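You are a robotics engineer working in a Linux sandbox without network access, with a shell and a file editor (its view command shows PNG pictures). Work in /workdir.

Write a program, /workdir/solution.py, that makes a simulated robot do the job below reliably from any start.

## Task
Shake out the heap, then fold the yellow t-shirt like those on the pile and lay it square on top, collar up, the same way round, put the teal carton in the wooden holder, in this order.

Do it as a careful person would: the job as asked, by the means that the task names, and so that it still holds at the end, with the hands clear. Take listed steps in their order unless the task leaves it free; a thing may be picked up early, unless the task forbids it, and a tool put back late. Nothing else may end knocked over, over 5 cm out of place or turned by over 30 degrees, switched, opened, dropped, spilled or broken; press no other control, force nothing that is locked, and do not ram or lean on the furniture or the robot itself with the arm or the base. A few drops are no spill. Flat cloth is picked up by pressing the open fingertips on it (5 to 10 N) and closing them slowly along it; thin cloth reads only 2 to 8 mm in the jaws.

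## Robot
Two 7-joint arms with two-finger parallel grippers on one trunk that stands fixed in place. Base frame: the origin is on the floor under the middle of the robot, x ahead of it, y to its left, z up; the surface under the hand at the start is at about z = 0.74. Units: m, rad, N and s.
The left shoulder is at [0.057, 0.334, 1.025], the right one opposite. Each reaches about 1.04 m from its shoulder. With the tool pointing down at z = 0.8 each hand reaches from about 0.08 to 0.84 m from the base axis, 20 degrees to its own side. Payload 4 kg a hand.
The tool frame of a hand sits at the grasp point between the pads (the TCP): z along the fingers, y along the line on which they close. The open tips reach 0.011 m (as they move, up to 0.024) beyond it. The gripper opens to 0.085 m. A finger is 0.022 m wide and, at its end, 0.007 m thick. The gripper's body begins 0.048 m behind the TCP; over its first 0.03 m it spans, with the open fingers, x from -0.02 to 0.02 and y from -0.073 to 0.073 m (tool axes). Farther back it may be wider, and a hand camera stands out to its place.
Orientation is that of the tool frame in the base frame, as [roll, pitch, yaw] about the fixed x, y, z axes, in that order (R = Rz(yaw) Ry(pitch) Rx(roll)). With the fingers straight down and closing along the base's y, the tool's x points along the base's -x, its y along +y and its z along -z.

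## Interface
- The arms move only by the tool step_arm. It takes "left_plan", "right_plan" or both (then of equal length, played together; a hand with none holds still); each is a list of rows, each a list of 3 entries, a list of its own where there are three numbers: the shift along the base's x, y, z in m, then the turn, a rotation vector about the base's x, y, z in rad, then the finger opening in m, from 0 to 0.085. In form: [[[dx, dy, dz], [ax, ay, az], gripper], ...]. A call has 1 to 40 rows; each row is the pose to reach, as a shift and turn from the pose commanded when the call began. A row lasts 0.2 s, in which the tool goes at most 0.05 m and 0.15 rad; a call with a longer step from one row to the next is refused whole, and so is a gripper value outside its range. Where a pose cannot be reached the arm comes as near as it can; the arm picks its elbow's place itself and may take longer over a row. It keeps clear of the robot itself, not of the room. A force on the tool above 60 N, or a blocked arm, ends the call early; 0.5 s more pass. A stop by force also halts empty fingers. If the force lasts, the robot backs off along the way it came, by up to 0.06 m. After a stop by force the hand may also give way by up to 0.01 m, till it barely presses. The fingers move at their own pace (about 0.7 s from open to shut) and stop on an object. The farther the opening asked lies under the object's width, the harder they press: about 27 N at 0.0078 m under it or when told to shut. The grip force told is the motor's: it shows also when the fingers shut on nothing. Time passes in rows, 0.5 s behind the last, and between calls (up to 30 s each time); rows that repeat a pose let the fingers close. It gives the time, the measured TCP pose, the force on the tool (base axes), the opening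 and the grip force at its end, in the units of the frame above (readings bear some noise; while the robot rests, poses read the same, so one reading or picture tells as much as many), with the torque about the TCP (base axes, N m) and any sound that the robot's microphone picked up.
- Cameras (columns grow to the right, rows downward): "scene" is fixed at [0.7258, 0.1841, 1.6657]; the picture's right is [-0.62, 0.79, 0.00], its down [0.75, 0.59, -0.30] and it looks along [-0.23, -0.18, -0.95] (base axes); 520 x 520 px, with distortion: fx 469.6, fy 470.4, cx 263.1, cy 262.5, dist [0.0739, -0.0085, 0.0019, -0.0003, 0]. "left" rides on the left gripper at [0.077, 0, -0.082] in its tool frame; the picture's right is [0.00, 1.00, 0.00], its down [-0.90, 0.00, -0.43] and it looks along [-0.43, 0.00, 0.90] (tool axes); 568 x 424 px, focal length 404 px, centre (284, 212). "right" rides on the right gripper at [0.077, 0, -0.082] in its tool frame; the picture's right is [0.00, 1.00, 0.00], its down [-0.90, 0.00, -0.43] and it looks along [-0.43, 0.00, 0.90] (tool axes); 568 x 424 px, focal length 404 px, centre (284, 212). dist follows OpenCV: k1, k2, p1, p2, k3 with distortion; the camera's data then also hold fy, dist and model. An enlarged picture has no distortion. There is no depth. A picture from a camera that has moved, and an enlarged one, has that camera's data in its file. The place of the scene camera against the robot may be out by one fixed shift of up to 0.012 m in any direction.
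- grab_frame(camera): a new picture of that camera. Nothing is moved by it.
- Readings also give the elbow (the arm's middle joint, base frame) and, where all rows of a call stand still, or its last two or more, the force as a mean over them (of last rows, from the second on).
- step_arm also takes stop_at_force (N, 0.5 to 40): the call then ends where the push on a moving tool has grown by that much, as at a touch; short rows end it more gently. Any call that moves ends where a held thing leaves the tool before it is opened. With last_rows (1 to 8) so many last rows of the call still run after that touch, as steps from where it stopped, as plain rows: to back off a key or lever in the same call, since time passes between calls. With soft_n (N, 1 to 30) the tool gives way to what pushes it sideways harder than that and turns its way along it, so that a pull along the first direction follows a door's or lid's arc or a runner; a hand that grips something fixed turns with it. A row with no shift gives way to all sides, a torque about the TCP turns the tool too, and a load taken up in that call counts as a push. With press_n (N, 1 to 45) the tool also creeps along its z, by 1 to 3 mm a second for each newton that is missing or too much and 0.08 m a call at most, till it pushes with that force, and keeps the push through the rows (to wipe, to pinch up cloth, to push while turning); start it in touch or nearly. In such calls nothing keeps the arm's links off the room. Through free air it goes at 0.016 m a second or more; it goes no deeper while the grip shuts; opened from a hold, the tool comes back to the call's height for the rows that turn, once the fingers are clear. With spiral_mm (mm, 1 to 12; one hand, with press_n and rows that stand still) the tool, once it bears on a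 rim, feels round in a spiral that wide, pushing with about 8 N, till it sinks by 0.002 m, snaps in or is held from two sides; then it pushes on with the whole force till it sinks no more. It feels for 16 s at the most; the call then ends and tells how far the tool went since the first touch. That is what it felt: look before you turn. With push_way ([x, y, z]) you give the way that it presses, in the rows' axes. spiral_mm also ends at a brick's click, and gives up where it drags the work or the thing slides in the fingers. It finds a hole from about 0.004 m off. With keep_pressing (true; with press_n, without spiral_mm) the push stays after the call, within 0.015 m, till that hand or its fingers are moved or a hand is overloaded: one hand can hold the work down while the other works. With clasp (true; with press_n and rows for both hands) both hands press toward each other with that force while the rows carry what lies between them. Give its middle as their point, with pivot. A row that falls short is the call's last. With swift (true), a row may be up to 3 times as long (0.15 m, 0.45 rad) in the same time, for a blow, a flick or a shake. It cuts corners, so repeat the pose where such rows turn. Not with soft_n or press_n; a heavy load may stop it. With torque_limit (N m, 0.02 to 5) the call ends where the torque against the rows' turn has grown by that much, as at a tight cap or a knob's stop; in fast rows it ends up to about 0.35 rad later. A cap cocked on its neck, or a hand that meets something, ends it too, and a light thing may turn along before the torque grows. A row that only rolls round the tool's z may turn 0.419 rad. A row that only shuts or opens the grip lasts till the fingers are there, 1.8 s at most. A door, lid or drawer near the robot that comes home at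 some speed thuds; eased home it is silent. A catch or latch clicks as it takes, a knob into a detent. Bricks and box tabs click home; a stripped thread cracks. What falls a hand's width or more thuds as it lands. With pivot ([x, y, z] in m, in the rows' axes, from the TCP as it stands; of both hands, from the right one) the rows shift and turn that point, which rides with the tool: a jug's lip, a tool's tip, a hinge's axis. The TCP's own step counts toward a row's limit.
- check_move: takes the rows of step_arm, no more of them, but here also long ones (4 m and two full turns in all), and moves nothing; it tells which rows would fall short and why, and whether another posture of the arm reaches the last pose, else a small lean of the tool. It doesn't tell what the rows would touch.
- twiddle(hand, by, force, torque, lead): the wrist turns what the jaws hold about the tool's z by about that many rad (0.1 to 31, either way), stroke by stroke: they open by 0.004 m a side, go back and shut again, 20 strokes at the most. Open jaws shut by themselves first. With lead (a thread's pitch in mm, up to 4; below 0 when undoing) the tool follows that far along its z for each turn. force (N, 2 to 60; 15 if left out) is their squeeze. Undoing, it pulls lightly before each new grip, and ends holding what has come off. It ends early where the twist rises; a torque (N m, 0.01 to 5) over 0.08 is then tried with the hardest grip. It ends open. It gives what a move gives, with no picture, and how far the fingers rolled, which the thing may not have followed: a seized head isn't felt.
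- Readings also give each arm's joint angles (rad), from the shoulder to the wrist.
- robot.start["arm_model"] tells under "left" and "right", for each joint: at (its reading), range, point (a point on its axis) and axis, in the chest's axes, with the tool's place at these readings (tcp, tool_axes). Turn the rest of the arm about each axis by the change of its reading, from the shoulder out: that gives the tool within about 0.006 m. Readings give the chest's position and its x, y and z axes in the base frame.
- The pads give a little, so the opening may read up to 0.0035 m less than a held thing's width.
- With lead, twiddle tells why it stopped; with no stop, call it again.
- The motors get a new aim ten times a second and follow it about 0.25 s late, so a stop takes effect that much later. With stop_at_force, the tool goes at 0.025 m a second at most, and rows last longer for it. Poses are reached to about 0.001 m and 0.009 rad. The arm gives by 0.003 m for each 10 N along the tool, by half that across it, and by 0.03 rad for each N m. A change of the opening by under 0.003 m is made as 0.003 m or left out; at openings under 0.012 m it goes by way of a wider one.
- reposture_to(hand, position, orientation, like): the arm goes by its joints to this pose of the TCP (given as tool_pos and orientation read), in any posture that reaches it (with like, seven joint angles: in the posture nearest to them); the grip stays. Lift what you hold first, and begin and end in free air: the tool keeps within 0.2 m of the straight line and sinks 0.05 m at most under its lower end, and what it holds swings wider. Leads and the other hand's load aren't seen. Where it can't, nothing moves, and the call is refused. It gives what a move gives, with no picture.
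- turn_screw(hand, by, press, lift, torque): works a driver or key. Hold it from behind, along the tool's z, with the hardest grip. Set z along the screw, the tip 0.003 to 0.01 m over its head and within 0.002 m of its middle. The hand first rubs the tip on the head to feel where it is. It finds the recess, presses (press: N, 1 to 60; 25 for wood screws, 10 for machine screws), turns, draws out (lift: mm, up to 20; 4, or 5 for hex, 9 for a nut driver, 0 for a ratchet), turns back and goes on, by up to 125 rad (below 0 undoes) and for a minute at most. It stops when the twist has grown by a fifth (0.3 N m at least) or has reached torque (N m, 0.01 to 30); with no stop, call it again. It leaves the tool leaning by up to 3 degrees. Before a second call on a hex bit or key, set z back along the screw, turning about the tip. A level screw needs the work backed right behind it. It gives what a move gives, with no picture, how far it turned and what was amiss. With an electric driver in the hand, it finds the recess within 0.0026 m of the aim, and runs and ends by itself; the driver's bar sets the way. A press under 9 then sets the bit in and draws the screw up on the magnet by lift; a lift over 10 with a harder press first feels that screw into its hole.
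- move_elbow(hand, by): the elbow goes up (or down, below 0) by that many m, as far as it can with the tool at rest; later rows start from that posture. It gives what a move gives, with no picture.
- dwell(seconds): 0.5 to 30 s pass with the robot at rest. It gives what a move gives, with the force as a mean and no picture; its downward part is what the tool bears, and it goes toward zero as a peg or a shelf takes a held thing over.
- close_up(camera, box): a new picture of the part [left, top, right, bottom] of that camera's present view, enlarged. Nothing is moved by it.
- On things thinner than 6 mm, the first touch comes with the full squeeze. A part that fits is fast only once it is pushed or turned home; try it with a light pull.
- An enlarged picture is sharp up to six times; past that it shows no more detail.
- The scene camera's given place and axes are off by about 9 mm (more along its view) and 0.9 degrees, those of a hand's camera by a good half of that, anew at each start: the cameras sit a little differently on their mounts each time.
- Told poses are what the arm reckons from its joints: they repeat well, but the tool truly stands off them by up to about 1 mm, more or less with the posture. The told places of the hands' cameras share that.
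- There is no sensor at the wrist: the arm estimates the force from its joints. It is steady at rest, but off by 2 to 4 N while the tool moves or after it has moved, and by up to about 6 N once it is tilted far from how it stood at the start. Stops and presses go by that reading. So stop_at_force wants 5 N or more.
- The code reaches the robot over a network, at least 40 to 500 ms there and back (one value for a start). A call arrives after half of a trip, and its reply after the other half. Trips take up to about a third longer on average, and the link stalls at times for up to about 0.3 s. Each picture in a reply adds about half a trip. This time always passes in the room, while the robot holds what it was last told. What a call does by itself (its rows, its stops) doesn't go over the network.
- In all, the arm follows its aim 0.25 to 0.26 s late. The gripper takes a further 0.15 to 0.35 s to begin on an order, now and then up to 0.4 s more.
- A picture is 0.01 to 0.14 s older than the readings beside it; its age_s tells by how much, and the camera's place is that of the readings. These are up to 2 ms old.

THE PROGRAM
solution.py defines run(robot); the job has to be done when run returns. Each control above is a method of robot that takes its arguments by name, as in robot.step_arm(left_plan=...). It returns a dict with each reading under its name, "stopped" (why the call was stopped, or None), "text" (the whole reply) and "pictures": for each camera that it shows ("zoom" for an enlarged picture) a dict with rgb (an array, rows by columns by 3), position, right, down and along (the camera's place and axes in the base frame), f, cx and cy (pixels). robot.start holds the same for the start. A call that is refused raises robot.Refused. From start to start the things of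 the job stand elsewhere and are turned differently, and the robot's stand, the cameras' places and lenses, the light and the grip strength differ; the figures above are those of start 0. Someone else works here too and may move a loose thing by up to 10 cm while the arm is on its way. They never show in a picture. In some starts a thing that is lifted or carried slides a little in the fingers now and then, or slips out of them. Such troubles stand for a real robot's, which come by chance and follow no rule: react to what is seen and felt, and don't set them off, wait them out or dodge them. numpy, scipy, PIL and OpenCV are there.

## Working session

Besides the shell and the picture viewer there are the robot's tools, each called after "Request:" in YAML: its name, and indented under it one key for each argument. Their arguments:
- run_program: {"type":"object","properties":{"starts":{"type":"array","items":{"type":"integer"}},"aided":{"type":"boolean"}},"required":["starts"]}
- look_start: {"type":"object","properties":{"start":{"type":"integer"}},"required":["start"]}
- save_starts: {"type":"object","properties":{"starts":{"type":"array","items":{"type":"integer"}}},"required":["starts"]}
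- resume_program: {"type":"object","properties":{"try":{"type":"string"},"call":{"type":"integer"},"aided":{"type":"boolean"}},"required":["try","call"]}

Start 0 reads:
time: 0.0
left_tool_pos: [0.4635, 0.2841, 1.0809]
left_orientation: [-3.141, 0.002, 3.141]
left_wrist_force: [0.0, 0.0, 0.0]
left_wrist_torque: [0.0, 0.0, 0.0]
left_opening: 0.0852
left_gripper_force: 0.0
left_joint angles: [-0.651, 0.438, -1.168, 1.461, 0.401, 1.504, 2.634]
left_elbow: [0.1921, 0.442, 1.408]
right_tool_pos: [0.4952, -0.2246, 1.0108]
right_orientation: [-3.141, 0.002, 3.14]
right_wrist_force: [0.0, 0.0, 0.0]
right_wrist_torque: [0.0, 0.0, 0.0]
right_opening: 0.0852
right_gripper_force: 0.0
right_joint angles: [-0.405, 0.571, -1.061, 1.503, 0.503, 1.363, 2.449]
right_elbow: [0.2609, -0.426, 1.3821]
chest position: [0.0001, 0.0, 1.0247]
chest axes: [[1.0, 0.0, 0.0], [0.0, 1.0, 0.0], [0.0, 0.0, 1.0]]
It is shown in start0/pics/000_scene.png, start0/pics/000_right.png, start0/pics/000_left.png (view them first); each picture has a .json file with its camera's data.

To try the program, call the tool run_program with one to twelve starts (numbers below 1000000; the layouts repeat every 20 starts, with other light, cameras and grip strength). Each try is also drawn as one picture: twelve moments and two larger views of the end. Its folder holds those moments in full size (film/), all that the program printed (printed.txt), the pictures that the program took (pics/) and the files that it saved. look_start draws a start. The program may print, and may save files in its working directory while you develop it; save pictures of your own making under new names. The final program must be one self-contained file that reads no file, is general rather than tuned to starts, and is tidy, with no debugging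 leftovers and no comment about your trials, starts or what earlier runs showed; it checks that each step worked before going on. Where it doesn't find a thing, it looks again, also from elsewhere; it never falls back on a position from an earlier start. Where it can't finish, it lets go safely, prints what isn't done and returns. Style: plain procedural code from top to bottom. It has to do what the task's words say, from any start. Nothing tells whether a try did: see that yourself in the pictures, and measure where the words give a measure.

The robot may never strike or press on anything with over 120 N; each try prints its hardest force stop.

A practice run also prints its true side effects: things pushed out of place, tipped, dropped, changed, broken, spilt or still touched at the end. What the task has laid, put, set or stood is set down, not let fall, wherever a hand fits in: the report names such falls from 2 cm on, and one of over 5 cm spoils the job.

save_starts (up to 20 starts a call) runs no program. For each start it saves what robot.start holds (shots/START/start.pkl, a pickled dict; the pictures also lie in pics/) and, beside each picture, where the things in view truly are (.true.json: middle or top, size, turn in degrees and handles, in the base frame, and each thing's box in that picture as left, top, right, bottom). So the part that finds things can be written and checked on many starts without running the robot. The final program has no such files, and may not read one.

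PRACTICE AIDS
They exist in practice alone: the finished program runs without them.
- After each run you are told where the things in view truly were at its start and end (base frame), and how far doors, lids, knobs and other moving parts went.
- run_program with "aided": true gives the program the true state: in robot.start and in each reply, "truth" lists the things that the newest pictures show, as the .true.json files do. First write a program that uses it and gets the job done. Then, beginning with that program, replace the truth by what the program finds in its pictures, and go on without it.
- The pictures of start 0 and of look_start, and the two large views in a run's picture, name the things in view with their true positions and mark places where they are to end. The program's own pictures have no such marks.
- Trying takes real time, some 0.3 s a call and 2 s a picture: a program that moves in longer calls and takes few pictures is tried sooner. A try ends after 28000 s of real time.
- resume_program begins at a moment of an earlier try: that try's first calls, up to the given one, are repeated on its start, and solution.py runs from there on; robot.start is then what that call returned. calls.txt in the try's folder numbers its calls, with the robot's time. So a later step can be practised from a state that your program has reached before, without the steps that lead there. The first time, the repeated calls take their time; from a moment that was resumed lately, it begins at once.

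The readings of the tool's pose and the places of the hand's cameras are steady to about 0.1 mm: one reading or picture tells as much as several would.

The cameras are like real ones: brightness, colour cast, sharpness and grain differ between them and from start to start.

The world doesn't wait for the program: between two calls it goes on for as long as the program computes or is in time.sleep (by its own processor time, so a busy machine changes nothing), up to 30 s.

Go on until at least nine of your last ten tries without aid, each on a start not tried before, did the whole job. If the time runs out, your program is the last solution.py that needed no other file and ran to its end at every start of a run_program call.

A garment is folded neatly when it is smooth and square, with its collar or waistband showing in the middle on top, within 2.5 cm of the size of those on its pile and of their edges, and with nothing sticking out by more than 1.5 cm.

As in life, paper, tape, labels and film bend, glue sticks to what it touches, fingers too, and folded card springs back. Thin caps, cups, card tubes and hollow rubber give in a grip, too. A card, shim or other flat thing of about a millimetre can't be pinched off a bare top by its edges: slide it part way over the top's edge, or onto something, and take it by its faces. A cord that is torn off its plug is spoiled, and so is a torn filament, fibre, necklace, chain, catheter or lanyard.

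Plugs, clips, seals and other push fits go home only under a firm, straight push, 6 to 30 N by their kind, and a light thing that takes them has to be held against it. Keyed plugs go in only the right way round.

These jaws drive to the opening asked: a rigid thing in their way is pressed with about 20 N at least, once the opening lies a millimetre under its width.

```bash
cd /workdir; ls -laR . | head -50; cat start0/pics/*.json; nproc; free -g; python3 -c "import cv2, numpy, scipy; print(cv2.__version__, numpy.__version__, scipy.__version__)"; pip list 2>/dev/null
```

```text
.:
total 16
drwxr-xr-x  4 agent agent 4096 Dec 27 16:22 .
drwxr-xr-x 22 root  root  4096 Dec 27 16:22 ..
drwxr-xr-x  2 agent agent 4096 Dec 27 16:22 pics
drwxr-xr-x  3 agent agent 4096 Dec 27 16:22 start0

./pics:
total 8
drwxr-xr-x 2 agent agent 4096 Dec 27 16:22 .
drwxr-xr-x 4 agent agent 4096 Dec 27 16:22 ..

./start0:
total 12
drwxr-xr-x 3 agent agent 4096 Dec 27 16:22 .
drwxr-xr-x 4 agent agent 4096 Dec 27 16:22 ..
drwxr-xr-x 2 agent agent 4096 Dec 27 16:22 pics

./start0/pics:
total 1032
drwxr-xr-x 2 agent agent   4096 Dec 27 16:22 .
drwxr-xr-x 3 agent agent   4096 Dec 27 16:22 ..
-rw-r--r-- 1 agent agent    196 Jan  1  1970 000_left.json
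-rw-r--r-- 1 agent agent 358734 Jan  1  1970 000_left.png
-rw-r--r-- 1 agent agent    197 Jan  1  1970 000_right.json
-rw-r--r-- 1 agent agent 261490 Jan  1  1970 000_right.png
-rw-r--r-- 1 agent agent    276 Jan  1  1970 000_scene.json
-rw-r--r-- 1 agent agent 413402 Jan  1  1970 000_scene.png
{"position": [0.3865, 0.2839, 1.1626], "right": [-0.0005, 1.0, -0.0012], "down": [0.9015, 0.001, 0.4327], "along": [0.4327, -0.0009, -0.9015], "f": 404.2, "cx": 284.0, "cy": 212.0, "age_s": 0.096}{"position": [0.4181, -0.2252, 1.0914], "right": [0.0017, 1.0, 0.0002], "down": [0.9016, -0.0016, 0.4327], "along": [0.4327, -0.0006, -0.9016], "f": 404.2, "cx": 284.0, "cy": 212.0, "age_s": 0.103}{"position": [0.7258, 0.1841, 1.6657], "right": [-0.6193, 0.7851, 0.0], "down": [0.7495, 0.5912, -0.298], "along": [-0.2339, -0.1845, -0.9546], "f": 469.6, "cx": 263.1, "cy": 262.5, "fy": 470.4, "dist": [0.0739, -0.0085, 0.0019, -0.0003, 0], "model": "radial", "age_s": 0.102}2
               total        used        free      shared  buff/cache   available
Mem:               3           0           3           0           0           3
Swap:              0           0           0
4.12.0 2.3.5 1.16.1
```

View /workdir/start0/pics/000_scene.png

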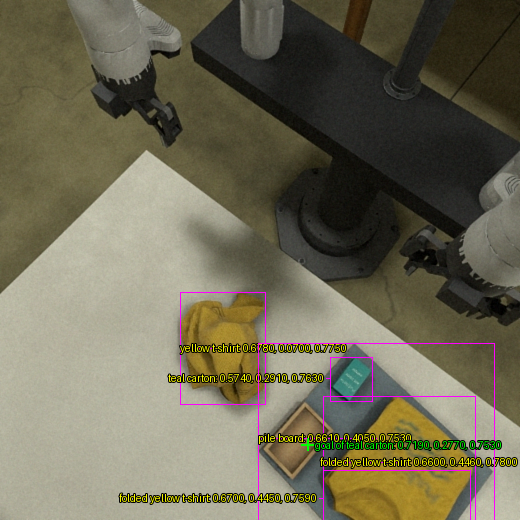

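View /workdir/start0/pics/000_left.png

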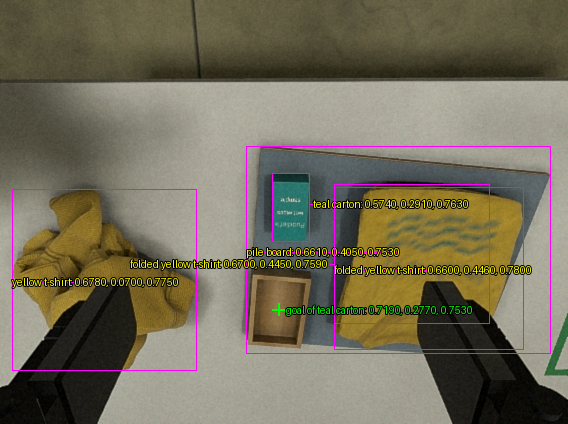

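View /workdir/start0/pics/000_right.png

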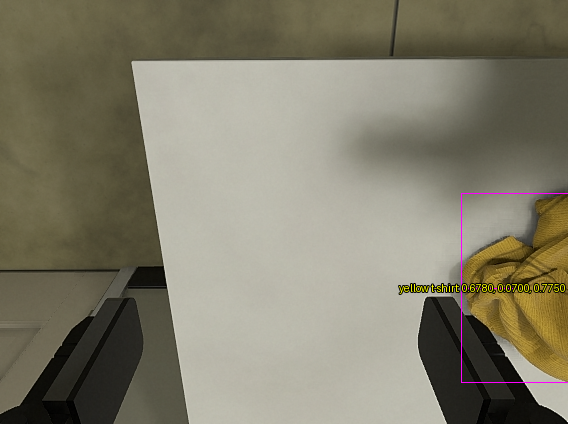

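Request:
save_starts:
  starts: [0,1,2,3,4,5,6,7,8,9,10,11,12,13,14,15,16,17,18,19]

```text
shots/0: start.pkl, pics/000_scene.true.json, pics/000_right.true.json, pics/000_left.true.json
shots/1: start.pkl, pics/000_scene.true.json, pics/000_right.true.json, pics/000_left.true.json
shots/2: start.pkl, pics/000_scene.true.json, pics/000_right.true.json, pics/000_left.true.json
shots/3: start.pkl, pics/000_scene.true.json, pics/000_right.true.json, pics/000_left.true.json
shots/4: start.pkl, pics/000_scene.true.json, pics/000_right.true.json, pics/000_left.true.json
shots/5: start.pkl, pics/000_scene.true.json, pics/000_right.true.json, pics/000_left.true.json
shots/6: start.pkl, pics/000_scene.true.json, pics/000_right.true.json, pics/000_left.true.json
shots/7: start.pkl, pics/000_scene.true.json, pics/000_right.true.json, pics/000_left.true.json
shots/8: start.pkl, pics/000_scene.true.json, pics/000_right.true.json, pics/000_left.true.json
shots/9: start.pkl, pics/000_scene.true.json, pics/000_right.true.json, pics/000_left.true.json
shots/10: start.pkl, pics/000_scene.true.json, pics/000_right.true.json, pics/000_left.true.json
shots/11: start.pkl, pics/000_scene.true.json, pics/000_right.true.json, pics/000_left.true.json
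shots/12: start.pkl, pics/000_scene.true.json, pics/000_right.true.json, pics/000_left.true.json
shots/13: start.pkl, pics/000_scene.true.json, pics/000_right.true.json, pics/000_left.true.json
shots/14: start.pkl, pics/000_scene.true.json, pics/000_right.true.json, pics/000_left.true.json
shots/15: start.pkl, pics/000_scene.true.json, pics/000_right.true.json, pics/000_left.true.json
shots/16: start.pkl, pics/000_scene.true.json, pics/000_right.true.json, pics/000_left.true.json
shots/17: start.pkl, pics/000_scene.true.json, pics/000_right.true.json, pics/000_left.true.json
shots/18: start.pkl, pics/000_scene.true.json, pics/000_right.true.json, pics/000_left.true.json
shots/19: start.pkl, pics/000_scene.true.json, pics/000_right.true.json, pics/000_left.true.json
```

```bash
cd /workdir; mkdir -p view; python3 -c "
import cv2, numpy as np
for name,rng in (('a',range(0,12)),('b',range(12,20))):
    ims=[]
    for s in rng:
        im=cv2.imread(f'shots/{s}/pics/000_scene.png'); im=cv2.resize(im,(480,480)); cv2.putText(im,str(s),(5,25),0,0.9,(0,0,255),2); ims.append(im)
    cv2.imwrite(f'view/scenes_{name}.jpg',np.vstack([np.hstack(ims[i:i+4]) for i in range(0,len(ims),4)]))
"
```

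```text
(no output)
```

View /workdir/view/scenes_a.jpg

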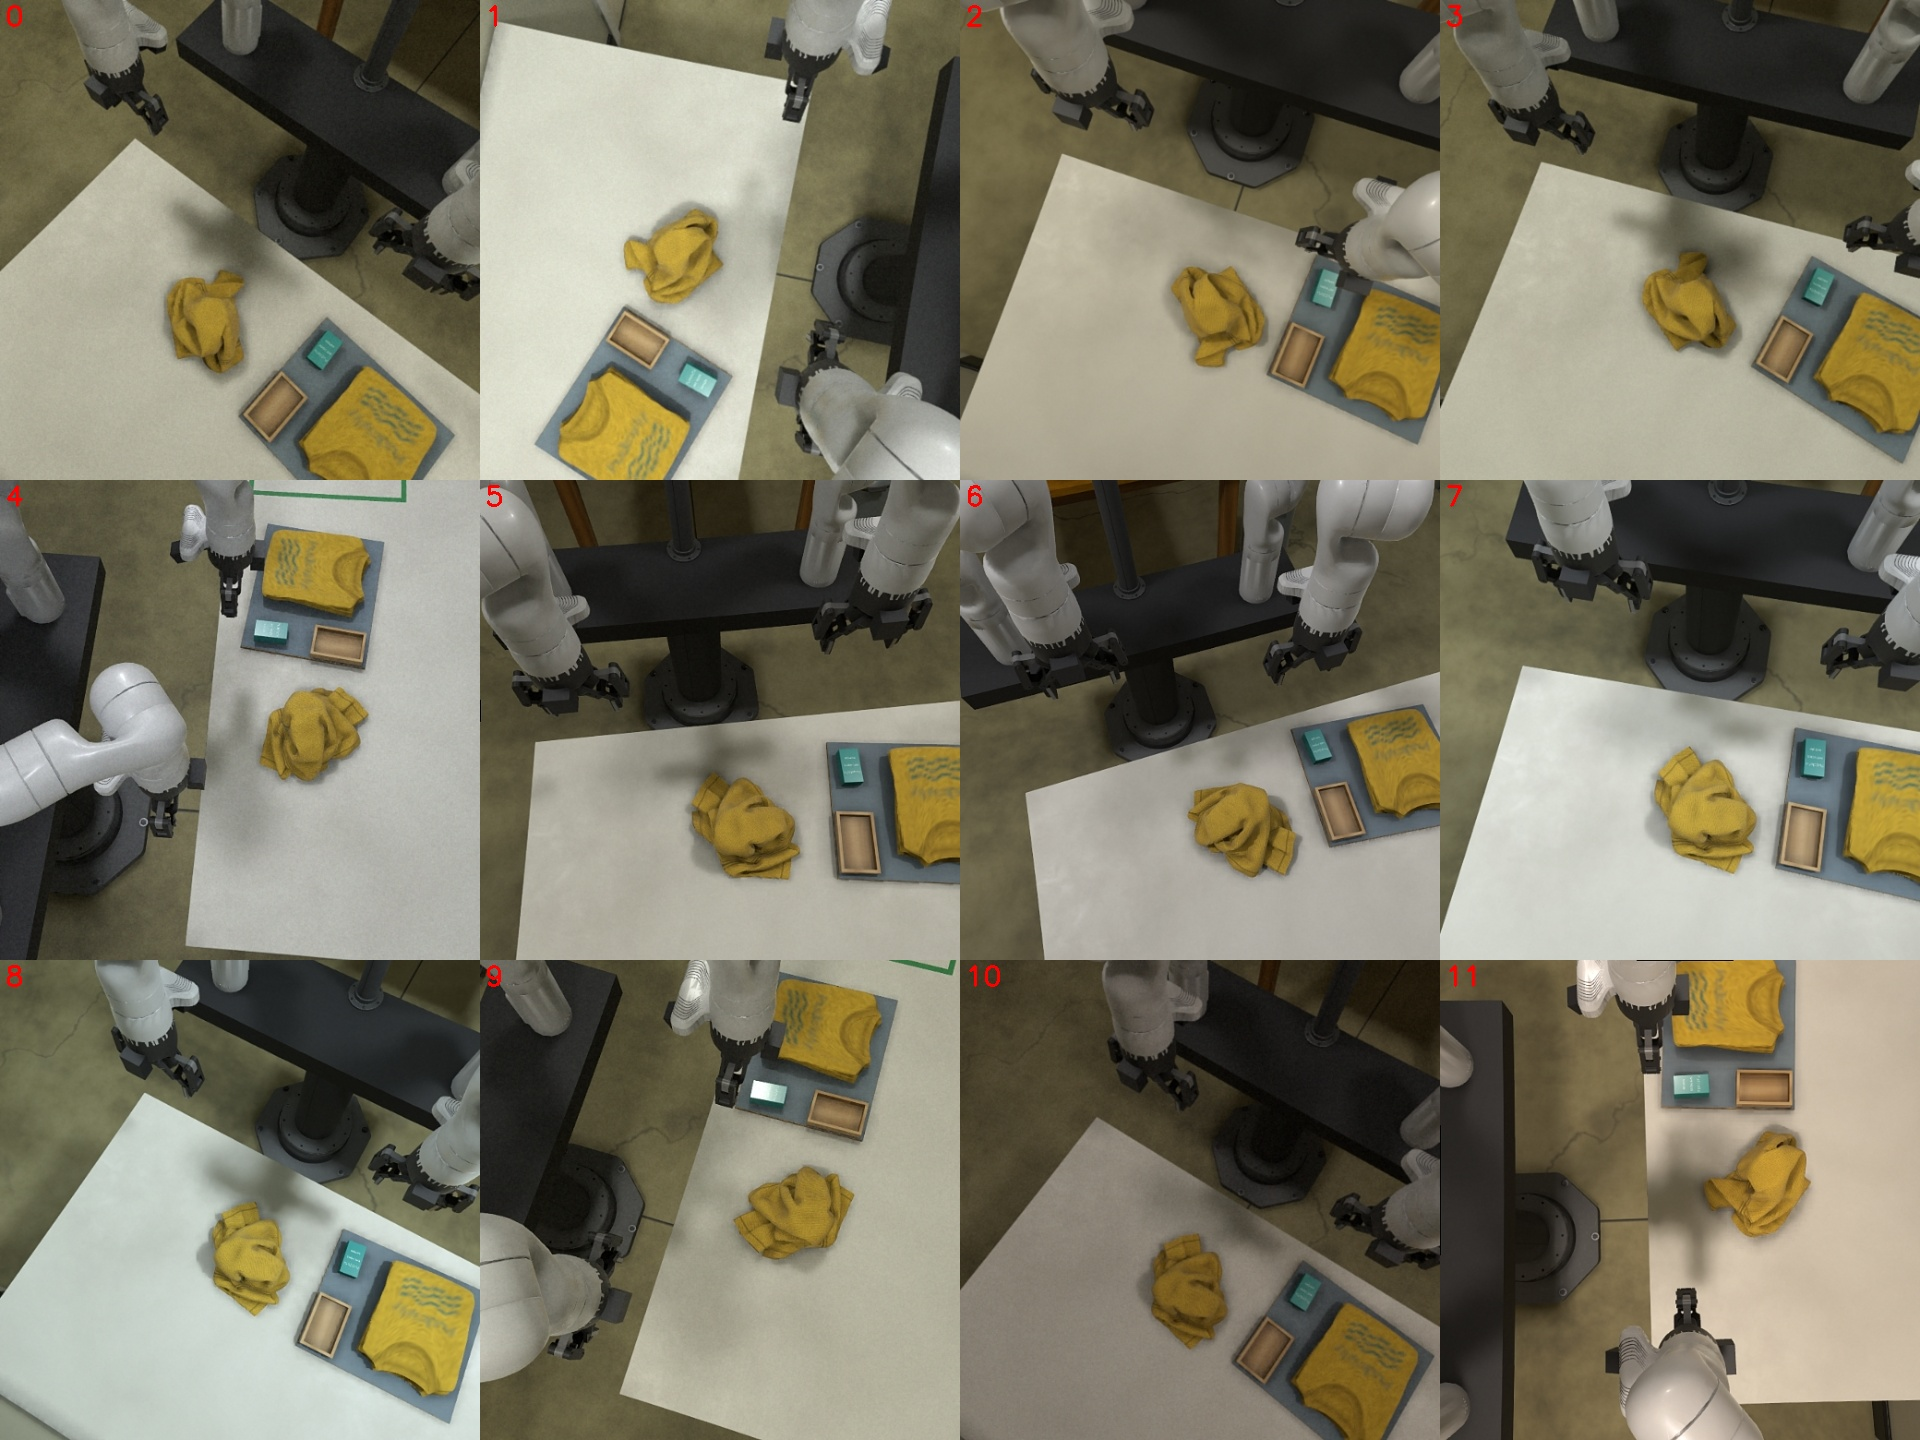

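View /workdir/view/scenes_b.jpg

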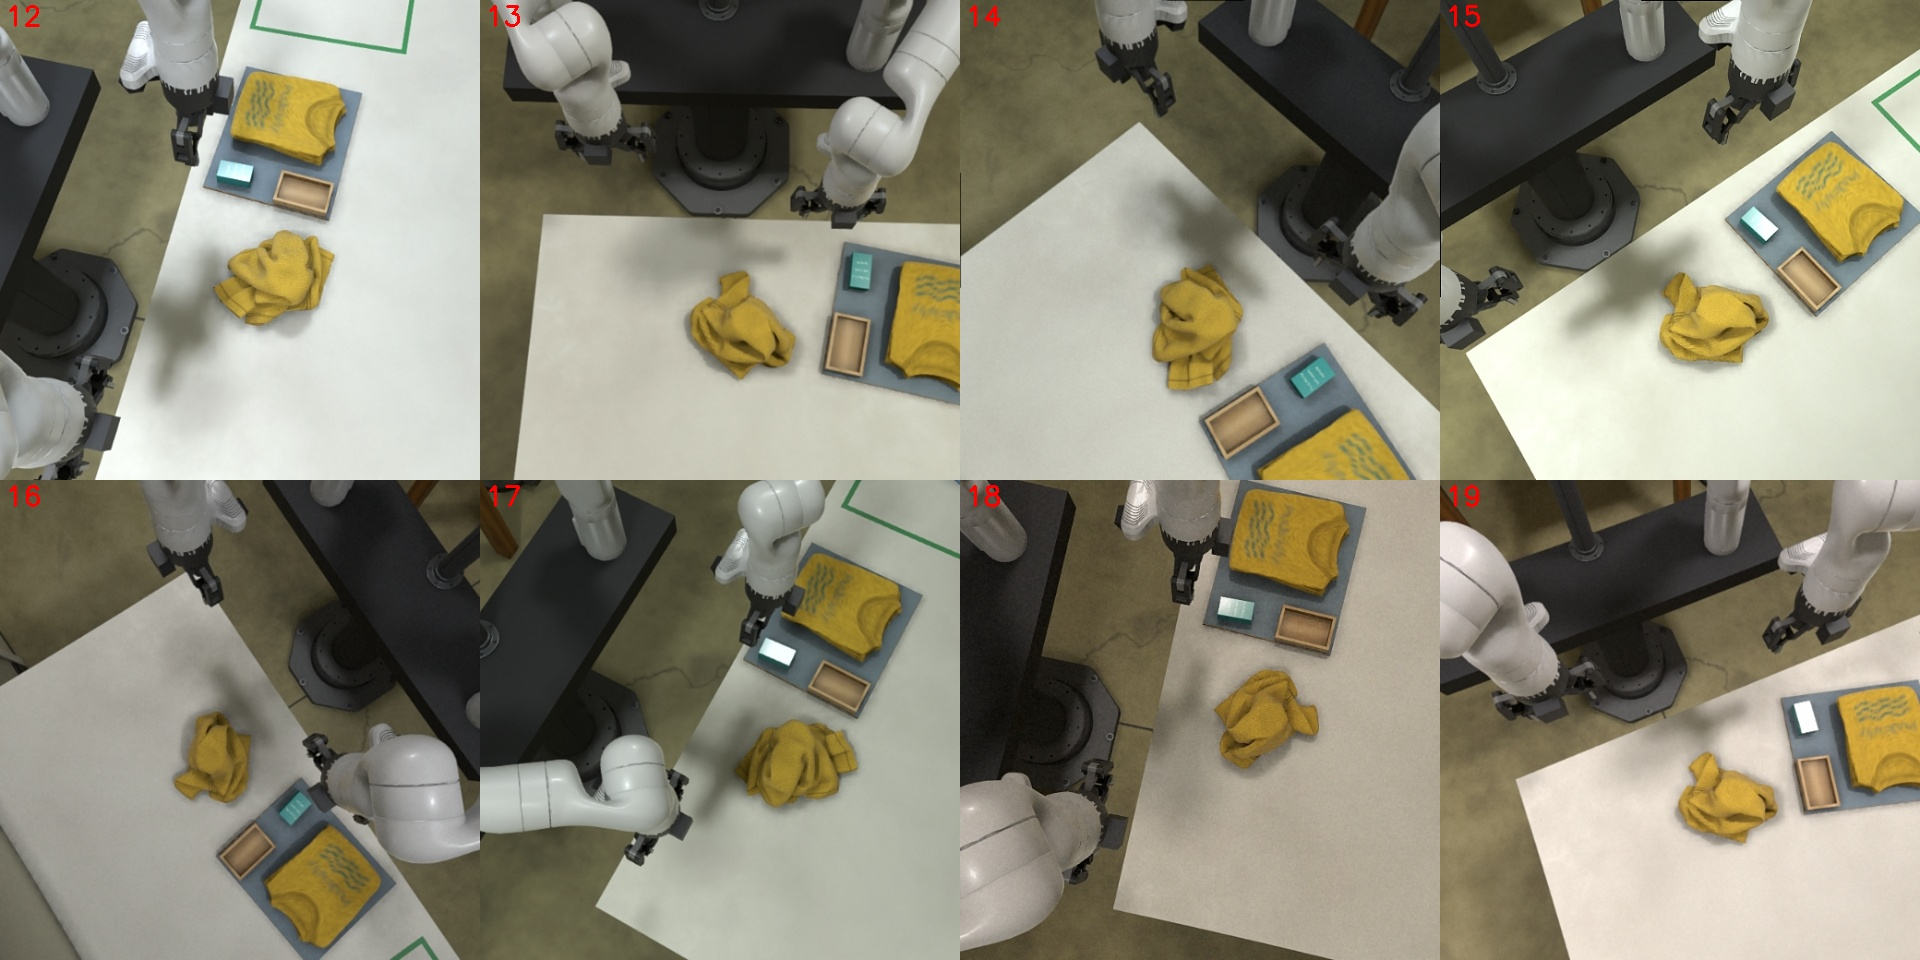

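```bash
cd /workdir; python3 -c "
import json,pickle
for s in range(20):
    d=pickle.load(open(f'shots/{s}/start.pkl','rb'))
    th={}
    for c in ('scene','left','right'):
        for t in json.load(open(f'shots/{s}/pics/000_{c}.true.json'))['things']:
            th[(t['name'],tuple(t.get('centre',t.get('top',[]))))]=t
    print('==',s,d['left_tool_pos'],d['right_tool_pos'],d['pictures']['scene']['position'], d['chest position'])
    for k,t in sorted(th.items()):
        print('  ',k[0][:12],k[1],t.get('size',''),t.get('yaw',''),t.get('foot_top_z',t.get('top_z','')))
"
```

```text
== 0 [0.4635, 0.2841, 1.0809] [0.4952, -0.2246, 1.0108] [0.7258 0.1841 1.6657] [0.0001, 0.0, 1.0247]
   folded yello (0.66, 0.446, 0.78) [0.189, 0.229, 0.021] -95.0 [0.77, 0.791]
   folded yello (0.67, 0.445, 0.759) [0.189, 0.229, 0.021] -97.0 [0.747, 0.771]
   pile board (0.661, 0.405, 0.753) [0.32, 0.27, 0.027] -96.0 [0.74, 0.767]
   teal carton (0.574, 0.291, 0.763) [0.038, 0.07, 0.028] -92.0 [0.749, 0.777]
   wooden holde (0.719, 0.277, 0.753) [0.056, 0.096] -96.0 
   yellow t-shi (0.678, 0.07, 0.775)   0.857
== 1 [0.4156, 0.1973, 1.0721] [0.5028, -0.207, 1.0378] [0.5571 0.0917 1.6859] [-0.0001, -0.0, 1.0247]
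   teal carton (0.565, 0.307, 0.763) [0.038, 0.07, 0.028] -107.0 [0.749, 0.777]
   wooden holde (0.7, 0.256, 0.753) [0.056, 0.096] -111.0 
   yellow t-shi (0.652, 0.07, 0.775)   0.857
== 2 [0.5024, 0.2074, 1.0174] [0.4243, -0.1782, 1.0748] [0.6036 0.0269 1.69  ] [-0.0, -0.0, 1.0248]
   folded yello (0.624, 0.421, 0.78) [0.189, 0.229, 0.021] -94.0 [0.77, 0.791]
   folded yello (0.634, 0.421, 0.759) [0.189, 0.229, 0.021] -96.0 [0.747, 0.771]
   pile board (0.626, 0.381, 0.753) [0.32, 0.27, 0.027] -95.0 [0.74, 0.767]
   teal carton (0.541, 0.266, 0.763) [0.038, 0.07, 0.028] -91.0 [0.749, 0.777]
   wooden holde (0.685, 0.253, 0.753) [0.056, 0.096] -95.0 
   yellow t-shi (0.652, 0.07, 0.775)   0.857
== 3 [0.5418, 0.3417, 0.9982] [0.5023, -0.2085, 1.0131] [0.7691 0.0946 1.6569] [-0.0001, 0.0, 1.0247]
   folded yello (0.68, 0.453, 0.78) [0.189, 0.229, 0.021] -105.0 [0.77, 0.791]
   folded yello (0.689, 0.453, 0.759) [0.189, 0.229, 0.021] -107.0 [0.747, 0.771]
   pile board (0.673, 0.413, 0.753) [0.32, 0.27, 0.027] -106.0 [0.74, 0.767]
   teal carton (0.568, 0.317, 0.763) [0.038, 0.07, 0.028] -102.0 [0.749, 0.777]
   wooden holde (0.707, 0.276, 0.753) [0.056, 0.096] -106.0 
   yellow t-shi (0.678, 0.071, 0.775)   0.857
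== 4 [0.4908, 0.2338, 1.0164] [0.4361, -0.146, 1.0805] [ 0.5604 -0.3527  1.9824] [0.0001, 0.0, 1.0248]
   folded yello (0.651, 0.442, 0.78) [0.189, 0.229, 0.021] -96.0 [0.77, 0.791]
   folded yello (0.661, 0.439, 0.759) [0.189, 0.229, 0.021] -98.0 [0.747, 0.771]
   pile board (0.651, 0.401, 0.753) [0.32, 0.27, 0.027] -97.0 [0.74, 0.767]
   teal carton (0.562, 0.289, 0.763) [0.038, 0.07, 0.028] -93.0 [0.749, 0.777]
   wooden holde (0.706, 0.272, 0.753) [0.056, 0.096] -97.0 
   yellow t-shi (0.656, 0.073, 0.772)   0.851
== 5 [0.4831, 0.2488, 1.07] [0.5179, -0.1652, 1.0199] [0.8564 0.0077 1.6368] [-0.0002, 0.0002, 1.0248]
   folded yello (0.668, 0.444, 0.78) [0.189, 0.229, 0.021] -96.0 [0.77, 0.791]
   folded yello (0.678, 0.442, 0.759) [0.189, 0.229, 0.021] -98.0 [0.747, 0.771]
   pile board (0.668, 0.404, 0.753) [0.32, 0.27, 0.027] -97.0 [0.74, 0.767]
   teal carton (0.578, 0.292, 0.763) [0.038, 0.07, 0.028] -93.0 [0.749, 0.777]
   wooden holde (0.722, 0.274, 0.753) [0.056, 0.096] -97.0 
   yellow t-shi (0.674, 0.067, 0.772)   0.851
== 6 [0.4975, 0.2186, 1.037] [0.4407, -0.1312, 1.084] [ 0.8212 -0.0548  1.6367] [0.0001, 0.0001, 1.0249]
   folded yello (0.632, 0.445, 0.78) [0.189, 0.229, 0.021] -95.0 [0.77, 0.791]
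   folded yello (0.642, 0.444, 0.759) [0.189, 0.229, 0.021] -97.0 [0.747, 0.771]
   pile board (0.633, 0.404, 0.753) [0.32, 0.27, 0.027] -96.0 [0.74, 0.767]
   teal carton (0.546, 0.291, 0.763) [0.038, 0.07, 0.028] -92.0 [0.749, 0.777]
   wooden holde (0.69, 0.276, 0.753) [0.056, 0.096] -96.0 
   yellow t-shi (0.656, 0.073, 0.772)   0.851
== 7 [0.482, 0.2505, 1.0402] [0.4415, -0.1296, 1.0622] [0.762  0.041  1.6553] [-0.0, 0.0001, 1.0249]
   folded yello (0.616, 0.415, 0.78) [0.189, 0.229, 0.021] -90.0 [0.77, 0.791]
   folded yello (0.626, 0.418, 0.759) [0.189, 0.229, 0.021] -93.0 [0.747, 0.771]
   pile board (0.62, 0.375, 0.753) [0.32, 0.27, 0.027] -91.0 [0.74, 0.767]
   teal carton (0.542, 0.255, 0.763) [0.038, 0.07, 0.028] -87.0 [0.749, 0.777]
   wooden holde (0.687, 0.251, 0.753) [0.056, 0.096] -91.0 
   yellow t-shi (0.674, 0.067, 0.772)   0.851
== 8 [0.4824, 0.2506, 1.0049] [0.5108, -0.1859, 1.0312] [0.7776 0.1106 1.6606] [-0.0001, -0.0002, 1.0249]
   folded yello (0.629, 0.428, 0.78) [0.189, 0.229, 0.021] -85.0 [0.77, 0.791]
   folded yello (0.641, 0.435, 0.759) [0.189, 0.229, 0.021] -87.0 [0.747, 0.771]
   pile board (0.637, 0.388, 0.753) [0.32, 0.27, 0.027] -86.0 [0.74, 0.767]
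   teal carton (0.571, 0.261, 0.763) [0.038, 0.07, 0.028] -82.0 [0.749, 0.777]
   wooden holde (0.715, 0.271, 0.753) [0.056, 0.096] -86.0 
   yellow t-shi (0.674, 0.067, 0.772)   0.851
== 9 [0.5084, 0.1903, 1.0372] [0.4285, -0.1648, 1.061] [ 0.5889 -0.1087  1.6946] [-0.0001, -0.0001, 1.0249]
   folded yello (0.62, 0.448, 0.78) [0.189, 0.229, 0.021] -88.0 [0.77, 0.791]
   folded yello (0.63, 0.453, 0.759) [0.189, 0.229, 0.021] -91.0 [0.747, 0.771]
   pile board (0.626, 0.408, 0.753) [0.32, 0.27, 0.027] -89.0 [0.74, 0.767]
   teal carton (0.552, 0.285, 0.763) [0.038, 0.07, 0.028] -85.0 [0.749, 0.777]
   wooden holde (0.697, 0.287, 0.753) [0.056, 0.096] -89.0 
   yellow t-shi (0.674, 0.067, 0.772)   0.851
== 10 [0.4682, 0.2754, 1.054] [0.441, -0.1307, 1.0683] [0.7018 0.1248 1.6718] [0.0001, 0.0002, 1.0247]
   folded yello (0.625, 0.437, 0.78) [0.189, 0.229, 0.021] -93.0 [0.77, 0.791]
   folded yello (0.635, 0.437, 0.759) [0.189, 0.229, 0.021] -96.0 [0.747, 0.771]
   pile board (0.627, 0.397, 0.753) [0.32, 0.27, 0.027] -95.0 [0.74, 0.767]
   teal carton (0.542, 0.281, 0.763) [0.038, 0.07, 0.028] -91.0 [0.749, 0.777]
   wooden holde (0.687, 0.27, 0.753) [0.056, 0.096] -95.0 
   yellow t-shi (0.674, 0.067, 0.772)   0.851
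== 11 [0.4774, 0.2612, 1.0094] [0.5133, -0.1787, 1.0031] [ 0.496  -0.0533  1.6942] [-0.0001, -0.0001, 1.0246]
   folded yello (0.619, 0.424, 0.78) [0.189, 0.229, 0.021] -92.0 [0.77, 0.791]
   folded yello (0.629, 0.425, 0.759) [0.189, 0.229, 0.021] -95.0 [0.747, 0.771]
   pile board (0.622, 0.384, 0.753) [0.32, 0.27, 0.027] -93.0 [0.74, 0.767]
   teal carton (0.54, 0.266, 0.763) [0.038, 0.07, 0.028] -89.0 [0.749, 0.777]
   wooden holde (0.685, 0.258, 0.753) [0.056, 0.096] -93.0 
   yellow t-shi (0.678, 0.07, 0.775)   0.857
== 12 [0.5128, 0.1816, 1.0142] [0.4866, -0.2419, 1.0017] [ 0.6654 -0.2067  1.6473] [0.0002, -0.0001, 1.0248]
   folded yello (0.625, 0.418, 0.78) [0.189, 0.229, 0.021] -93.0 [0.77, 0.791]
   folded yello (0.635, 0.419, 0.759) [0.189, 0.229, 0.021] -95.0 [0.747, 0.771]
   pile board (0.627, 0.378, 0.753) [0.32, 0.27, 0.027] -94.0 [0.74, 0.767]
   teal carton (0.544, 0.261, 0.763) [0.038, 0.07, 0.028] -90.0 [0.749, 0.777]
   wooden holde (0.689, 0.251, 0.753) [0.056, 0.096] -94.0 
   yellow t-shi (0.674, 0.067, 0.772)   0.851
== 13 [0.5005, 0.2118, 0.9816] [0.4348, -0.1491, 1.0577] [0.8184 0.0442 2.0066] [0.0001, -0.0001, 1.0248]
   folded yello (0.654, 0.446, 0.78) [0.189, 0.229, 0.021] -99.0 [0.77, 0.791]
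   folded yello (0.663, 0.443, 0.759) [0.189, 0.229, 0.021] -102.0 [0.747, 0.771]
   pile board (0.651, 0.405, 0.753) [0.32, 0.27, 0.027] -101.0 [0.74, 0.767]
   teal carton (0.555, 0.299, 0.763) [0.038, 0.07, 0.028] -97.0 [0.749, 0.777]
   wooden holde (0.698, 0.273, 0.753) [0.056, 0.096] -101.0 
   yellow t-shi (0.678, 0.07, 0.775)   0.857
== 14 [0.5029, 0.2067, 1.0309] [0.4883, -0.2394, 0.983] [0.7503 0.1924 1.6374] [0.0, 0.0001, 1.0249]
   folded yello (0.675, 0.424, 0.78) [0.189, 0.229, 0.021] -101.0 [0.77, 0.791]
   folded yello (0.685, 0.422, 0.759) [0.189, 0.229, 0.021] -104.0 [0.747, 0.771]
   pile board (0.672, 0.384, 0.753) [0.32, 0.27, 0.027] -102.0 [0.74, 0.767]
   teal carton (0.572, 0.281, 0.763) [0.038, 0.07, 0.028] -98.0 [0.749, 0.777]
   wooden holde (0.714, 0.25, 0.753) [0.056, 0.096] -102.0 
   yellow t-shi (0.656, 0.073, 0.772)   0.851
== 15 [0.4849, 0.2455, 1.0597] [0.4946, -0.2239, 1.0067] [ 0.7297 -0.0571  1.6754] [0.0001, 0.0002, 1.0248]
   folded yello (0.63, 0.43, 0.78) [0.189, 0.229, 0.021] -84.0 [0.77, 0.791]
   folded yello (0.642, 0.438, 0.759) [0.189, 0.229, 0.021] -86.0 [0.747, 0.771]
   pile board (0.639, 0.39, 0.753) [0.32, 0.27, 0.027] -85.0 [0.74, 0.767]
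   teal carton (0.574, 0.262, 0.763) [0.038, 0.07, 0.028] -81.0 [0.749, 0.777]
   wooden holde (0.719, 0.274, 0.753) [0.056, 0.096] -85.0 
   yellow t-shi (0.678, 0.071, 0.775)   0.857
== 16 [0.5041, 0.2022, 1.0399] [0.5066, -0.1959, 1.0502] [0.6138 0.0854 1.6988] [-0.0001, -0.0001, 1.0247]
   folded yello (0.613, 0.436, 0.78) [0.189, 0.229, 0.021] -80.0 [0.77, 0.791]
   folded yello (0.624, 0.448, 0.759) [0.189, 0.229, 0.021] -83.0 [0.747, 0.771]
   pile board (0.624, 0.397, 0.753) [0.32, 0.27, 0.027] -82.0 [0.74, 0.767]
   teal carton (0.567, 0.266, 0.763) [0.038, 0.07, 0.028] -78.0 [0.749, 0.777]
   wooden holde (0.711, 0.287, 0.753) [0.056, 0.096] -82.0 
   yellow t-shi (0.652, 0.07, 0.775)   0.857
== 17 [0.5028, 0.2065, 1.0129] [0.5147, -0.1741, 0.9937] [ 0.6692 -0.2526  2.0021] [-0.0002, -0.0, 1.0247]
   folded yello (0.595, 0.422, 0.78) [0.189, 0.229, 0.021] -90.0 [0.77, 0.791]
   folded yello (0.605, 0.425, 0.759) [0.189, 0.229, 0.021] -93.0 [0.747, 0.771]
   pile board (0.599, 0.382, 0.753) [0.32, 0.27, 0.027] -91.0 [0.74, 0.767]
   teal carton (0.521, 0.261, 0.763) [0.038, 0.07, 0.028] -87.0 [0.749, 0.777]
   wooden holde (0.666, 0.258, 0.753) [0.056, 0.096] -91.0 
   yellow t-shi (0.656, 0.073, 0.772)   0.851
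== 18 [0.4862, 0.2424, 1.0179] [0.4384, -0.1393, 1.0562] [ 0.5704 -0.0477  1.6983] [0.0001, -0.0, 1.0246]
   folded yello (0.638, 0.436, 0.78) [0.189, 0.229, 0.021] -91.0 [0.77, 0.791]
   folded yello (0.648, 0.438, 0.759) [0.189, 0.229, 0.021] -94.0 [0.747, 0.771]
   pile board (0.641, 0.396, 0.753) [0.32, 0.27, 0.027] -93.0 [0.74, 0.767]
   teal carton (0.561, 0.277, 0.763) [0.038, 0.07, 0.028] -89.0 [0.749, 0.777]
   wooden holde (0.706, 0.27, 0.753) [0.056, 0.096] -93.0 
   yellow t-shi (0.652, 0.07, 0.775)   0.857
== 19 [0.4717, 0.2686, 1.0187] [0.4386, -0.1372, 1.0534] [ 0.6801 -0.0329  1.6749] [-0.0, -0.0, 1.0249]
   folded yello (0.684, 0.444, 0.78) [0.189, 0.229, 0.021] -104.0 [0.77, 0.791]
   folded yello (0.694, 0.444, 0.759) [0.189, 0.229, 0.021] -106.0 [0.747, 0.771]
   pile board (0.678, 0.404, 0.753) [0.32, 0.27, 0.027] -105.0 [0.74, 0.767]
   teal carton (0.574, 0.305, 0.763) [0.038, 0.07, 0.028] -101.0 [0.749, 0.777]
   wooden holde (0.714, 0.268, 0.753) [0.056, 0.096] -105.0 
   yellow t-shi (0.678, 0.071, 0.775)   0.857
```

```bash
mkdir -p /workdir/dev; cd /workdir; cat > dev/base.py <<'EOF'
import numpy as np, cv2, time, pickle
from scipy.spatial.transform import Rotation as Rot

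DOWN = np.diag([-1.0, 1.0, -1.0])
S = {}

def note(r):
    S['r'] = r
    return r

def pos(h): return np.array(S['r'][h + '_tool_pos'], float)
def rot(h): return Rot.from_euler('xyz', S['r'][h + '_orientation']).as_matrix()
def rz(a): return Rot.from_rotvec([0, 0, a]).as_matrix()
def ry(a): return Rot.from_rotvec([0, a, 0]).as_matrix()
def rx(a): return Rot.from_rotvec([a, 0, 0]).as_matrix()

def init(robot):
    S['robot'] = robot
    note(robot.start)
    S['cmd'] = {h: [pos(h), rot(h), min(0.085, robot.start[h + '_opening'])] for h in ('left', 'right')}

def move(left=None, right=None, step=0.045, turn=0.14, hold=0, **kw):
    """left/right: list of waypoints (p, R, g), None entries keep"""
    plans = {h: w for h, w in (('left', left), ('right', right)) if w is not None}
    plans = {h: ([w] if isinstance(w, tuple) else w) for h, w in plans.items()}
    n = max(len(w) for w in plans.values())
    cur = {h: list(S['cmd'][h]) for h in plans}
    rows = {h: [] for h in plans}
    for i in range(n):
        tg = {}
        k = 1
        for h, w in plans.items():
            p, R, g = w[min(i, len(w) - 1)]
            p = cur[h][0] if p is None else np.array(p, float)
            R = cur[h][1] if R is None else R
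            g = cur[h][2] if g is None else g
            rv = Rot.from_matrix(R @ cur[h][1].T).as_rotvec()
            k = max(k, int(np.ceil(np.linalg.norm(p - cur[h][0]) / step)), int(np.ceil(np.linalg.norm(rv) / turn)))
            tg[h] = (p, R, g, rv)
        for h in plans:
            p, R, g, rv = tg[h]
            for j in range(1, k + 1):
                rows[h].append((cur[h][0] + (p - cur[h][0]) * j / k, Rot.from_rotvec(rv * j / k).as_matrix() @ cur[h][1], g))
            cur[h] = [p, R, g]
    for h in plans:
        rows[h] += [rows[h][-1]] * hold
    return play(rows, **kw)

def play(rows, **kw):
    N = len(next(iter(rows.values())))
    for a in range(0, N, 40):
        args = {}
        for h in rows:
            p0, R0, _ = S['cmd'][h]
            args[h + '_plan'] = [[(p - p0).tolist(), Rot.from_matrix(R @ R0.T).as_rotvec().tolist(), float(g)] for p, R, g in rows[h][a:a + 40]]
        t = time.time()
        r = note(S['robot'].step_arm(**args, **kw))
        for h in rows:
            S['cmd'][h] = list(rows[h][a:a + 40][-1])
            err = np.linalg.norm(pos(h) - S['cmd'][h][0])
            print('  ', h, 't=%.1f' % r['time'], 'wall %.1f' % (time.time() - t), np.round(pos(h), 4), 'err %.4f' % err, r[h + '_opening'], r[h + '_wrist_force'], r['stopped'], flush=True)
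            if r['stopped'] or 'press_n' in kw or err > 0.01:
                S['cmd'][h][0] = pos(h)
                S['cmd'][h][1] = rot(h) if err > 0.01 and 'press_n' not in kw else S['cmd'][h][1]
        if r['stopped']:
            break
    return r

def snap(cam, name=None, box=None):
    t = time.time()
    if box is None:
        r = S['robot'].grab_frame(camera=cam); p = r['pictures'][cam]
    else:
        r = S['robot'].close_up(camera=cam, box=box); p = r['pictures']['zoom']
    print('  snap', cam, name, p['rgb'].shape, 'wall %.1f' % (time.time() - t), flush=True)
    if name:
        cv2.imwrite(name + '.png', p['rgb'][:, :, ::-1])
        pickle.dump((p, r.get('truth')), open(name + '.pkl', 'wb'))
    return p
EOF
cat > dev/e1.py <<'EOF'
def run(robot):
    init(robot)
    print(robot.start.keys())
    r = move(left=([0.62, 0.44, 1.0], ry(0.45) @ DOWN, None), right=([0.62, 0.0, 1.05], ry(0.45) @ DOWN, None))
    print(r['text']); print(r.keys()); print(r['pictures'].keys())
    snap('left', 'pile'); snap('right', 'heap')
    snap('left', 'pilez', [150, 50, 420, 320])
    snap('scene', 'scz', [160, 270, 290, 420])
    snap('scene', 'scfull', [0, 0, 520, 520])
    r = move(left=([0.6, 0.44, 1.3], ry(0.2) @ DOWN, None), right=([0.6, -0.1, 1.3], ry(0.2) @ DOWN, None))
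    snap('left', 'hl'); snap('right', 'hr')
    r = move(left=([0.65, 0.44, 1.3], ry(-0.3) @ DOWN, None), right=([0.65, -0.1, 1.3], ry(-0.3) @ DOWN, None))
    snap('left', 'hl2'); snap('right', 'hr2')
    print(r['text'])
EOF
cat dev/base.py dev/e1.py > solution.py
```

```text
(no output)
```

Request:
run_program:
  starts: [0]
  aided: true

```text
start 0: the program ran to its end; ended at 8 s after 12 calls; force stops 0; side effects: none; picture: runs/002_start0/film.png
truly, at the start (base frame, m): yellow t-shirt middle [0.678, 0.07, 0.775], its own corners (two of the hem, then the upper outer ends) [[0.722, 0.063, 0.741], [0.672, 0.043, 0.742], [0.562, 0.061, 0.741], [0.718, 0.128, 0.741]], the middle of its top edge [0.649, 0.071, 0.796], 18% lying open; teal carton middle [0.574, 0.291, 0.763], turned -92.0 degrees; wooden holder top [0.719, 0.277, 0.753], turned -96.0 degrees; folded yellow t-shirt middle [0.66, 0.446, 0.78], turned -95.0 degrees; pile board middle [0.661, 0.405, 0.753], turned -96.0 degrees; folded yellow t-shirt middle [0.67, 0.445, 0.759], turned -97.0 degrees
truly, at the end (base frame, m): yellow t-shirt middle [0.678, 0.07, 0.775], its own corners (two of the hem, then the upper outer ends) [[0.722, 0.063, 0.741], [0.672, 0.043, 0.742], [0.562, 0.061, 0.741], [0.718, 0.128, 0.741]], the middle of its top edge [0.649, 0.071, 0.796], 18% lying open; teal carton middle [0.574, 0.291, 0.763], turned -92.0 degrees; wooden holder top [0.719, 0.277, 0.753], turned -96.0 degrees; folded yellow t-shirt middle [0.66, 0.446, 0.78], turned -95.0 degrees; folded yellow t-shirt middle [0.67, 0.445, 0.759], turned -97.0 degrees; pile board middle [0.661, 0.405, 0.753], turned -96.0 degrees
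 of: [0.175, -6.283]
right joints allow a turn about the tool's z of: [5.76, -0.524]
chest position: [0.0001, 0.0, 1.0247]
chest axes: [[1.0, 0.0001, 0.0], [-0.0001, 1.0, 0.0], [0.0, 0.0, 1.0]]
dict_keys(['stopped', 'text', 'time', 'left_tool_pos', 'left_orientation', 'left_wrist_force', 'left_wrist_torque', 'left_opening', 'left_gripper_force', 'left_joint angles', 'left_elbow', 'right_tool_pos', 'right_orientation', 'right_wrist_force', 'right_wrist_torque', 'right_opening', 'right_gripper_force', 'right_joint angles', 'right_elbow', 'right hand out of reach, approached as far as the arm can', "left joints allow a turn about the tool's z of", "right joints allow a turn about the tool's z of", 'chest position', 'chest axes', 'truth', 'pictures'])
dict_keys([])
  snap left pile (424, 568, 3) wall 0.6
  snap right heap (424, 568, 3) wall 0.6
  snap left pilez (424, 568, 3) wall 0.5
  snap scene scz (520, 520, 3) wall 0.6
  snap scene scfull (520, 520, 3) wall 0.6
   left t=6.0 wall 1.2 [0.572  0.3954 1.0662] err 0.2397 0.0852 [1.1, 2.0, 0.1] None
   right t=6.0 wall 1.2 [ 0.5746 -0.083   1.0444] err 0.2574 0.0852 [-0.6, -0.8, -0.2] None
  snap left hl (424, 568, 3) wall 0.7
  snap right hr (424, 568, 3) wall 0.5
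   left t=7.6 wall 0.7 [0.5849 0.4027 1.1056] err 0.2084 0.0852 [1.8, -0.1, 0.3] None
   right t=7.6 wall 0.7 [ 0.5823 -0.0857  1.0758] err 0.2346 0.0852 [0.0, -0.3, -0.1] None
  snap left hl2 (424, 568, 3) wall 0.5
  snap right hr2 (424, 568, 3) wall 0.5
time: 7.6
left_tool_pos: [0.5849, 0.4027, 1.1056]
left_orientation: [-3.14, -0.185, -3.14]
left_wrist_force: [1.8, -0.1, 0.3]
left_wrist_torque: [0.04, 0.2, -0.06]
left_opening: 0.0852
left_gripper_force: 0.0
left_joint angles: [-0.337, 0.817, -0.805, 0.593, 0.559, 2.046, 3.035]
left_elbow: [0.344, 0.437, 1.3157]
right_tool_pos: [0.5823, -0.0857, 1.0758]
right_orientation: [3.131, -0.194, 3.14]
right_wrist_force: [0.0, -0.3, -0.1]
right_wrist_torque: [0.22, 0.27, -0.04]
right_opening: 0.0852
right_gripper_force: 0.1
right_joint angles: [0.379, 0.904, -0.066, 0.367, -0.042, 2.046, 2.698]
right_elbow: [0.3689, -0.2128, 1.285]
right hand out of reach, approached as far as the arm can: row 1 (row 1: joint 6 at its end (1 is at the shoulder); short by 0.013 m and 0.017 rad)
left joints allow a turn about the tool's z of: [0.0, -6.283]
right joints allow a turn about the tool's z of: [5.76, -0.349]
chest position: [-0.0, 0.0, 1.0247]
chest axes: [[1.0, 0.0, 0.0001], [0.0, 1.0, 0.0], [-0.0001, 0.0, 1.0]]
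```

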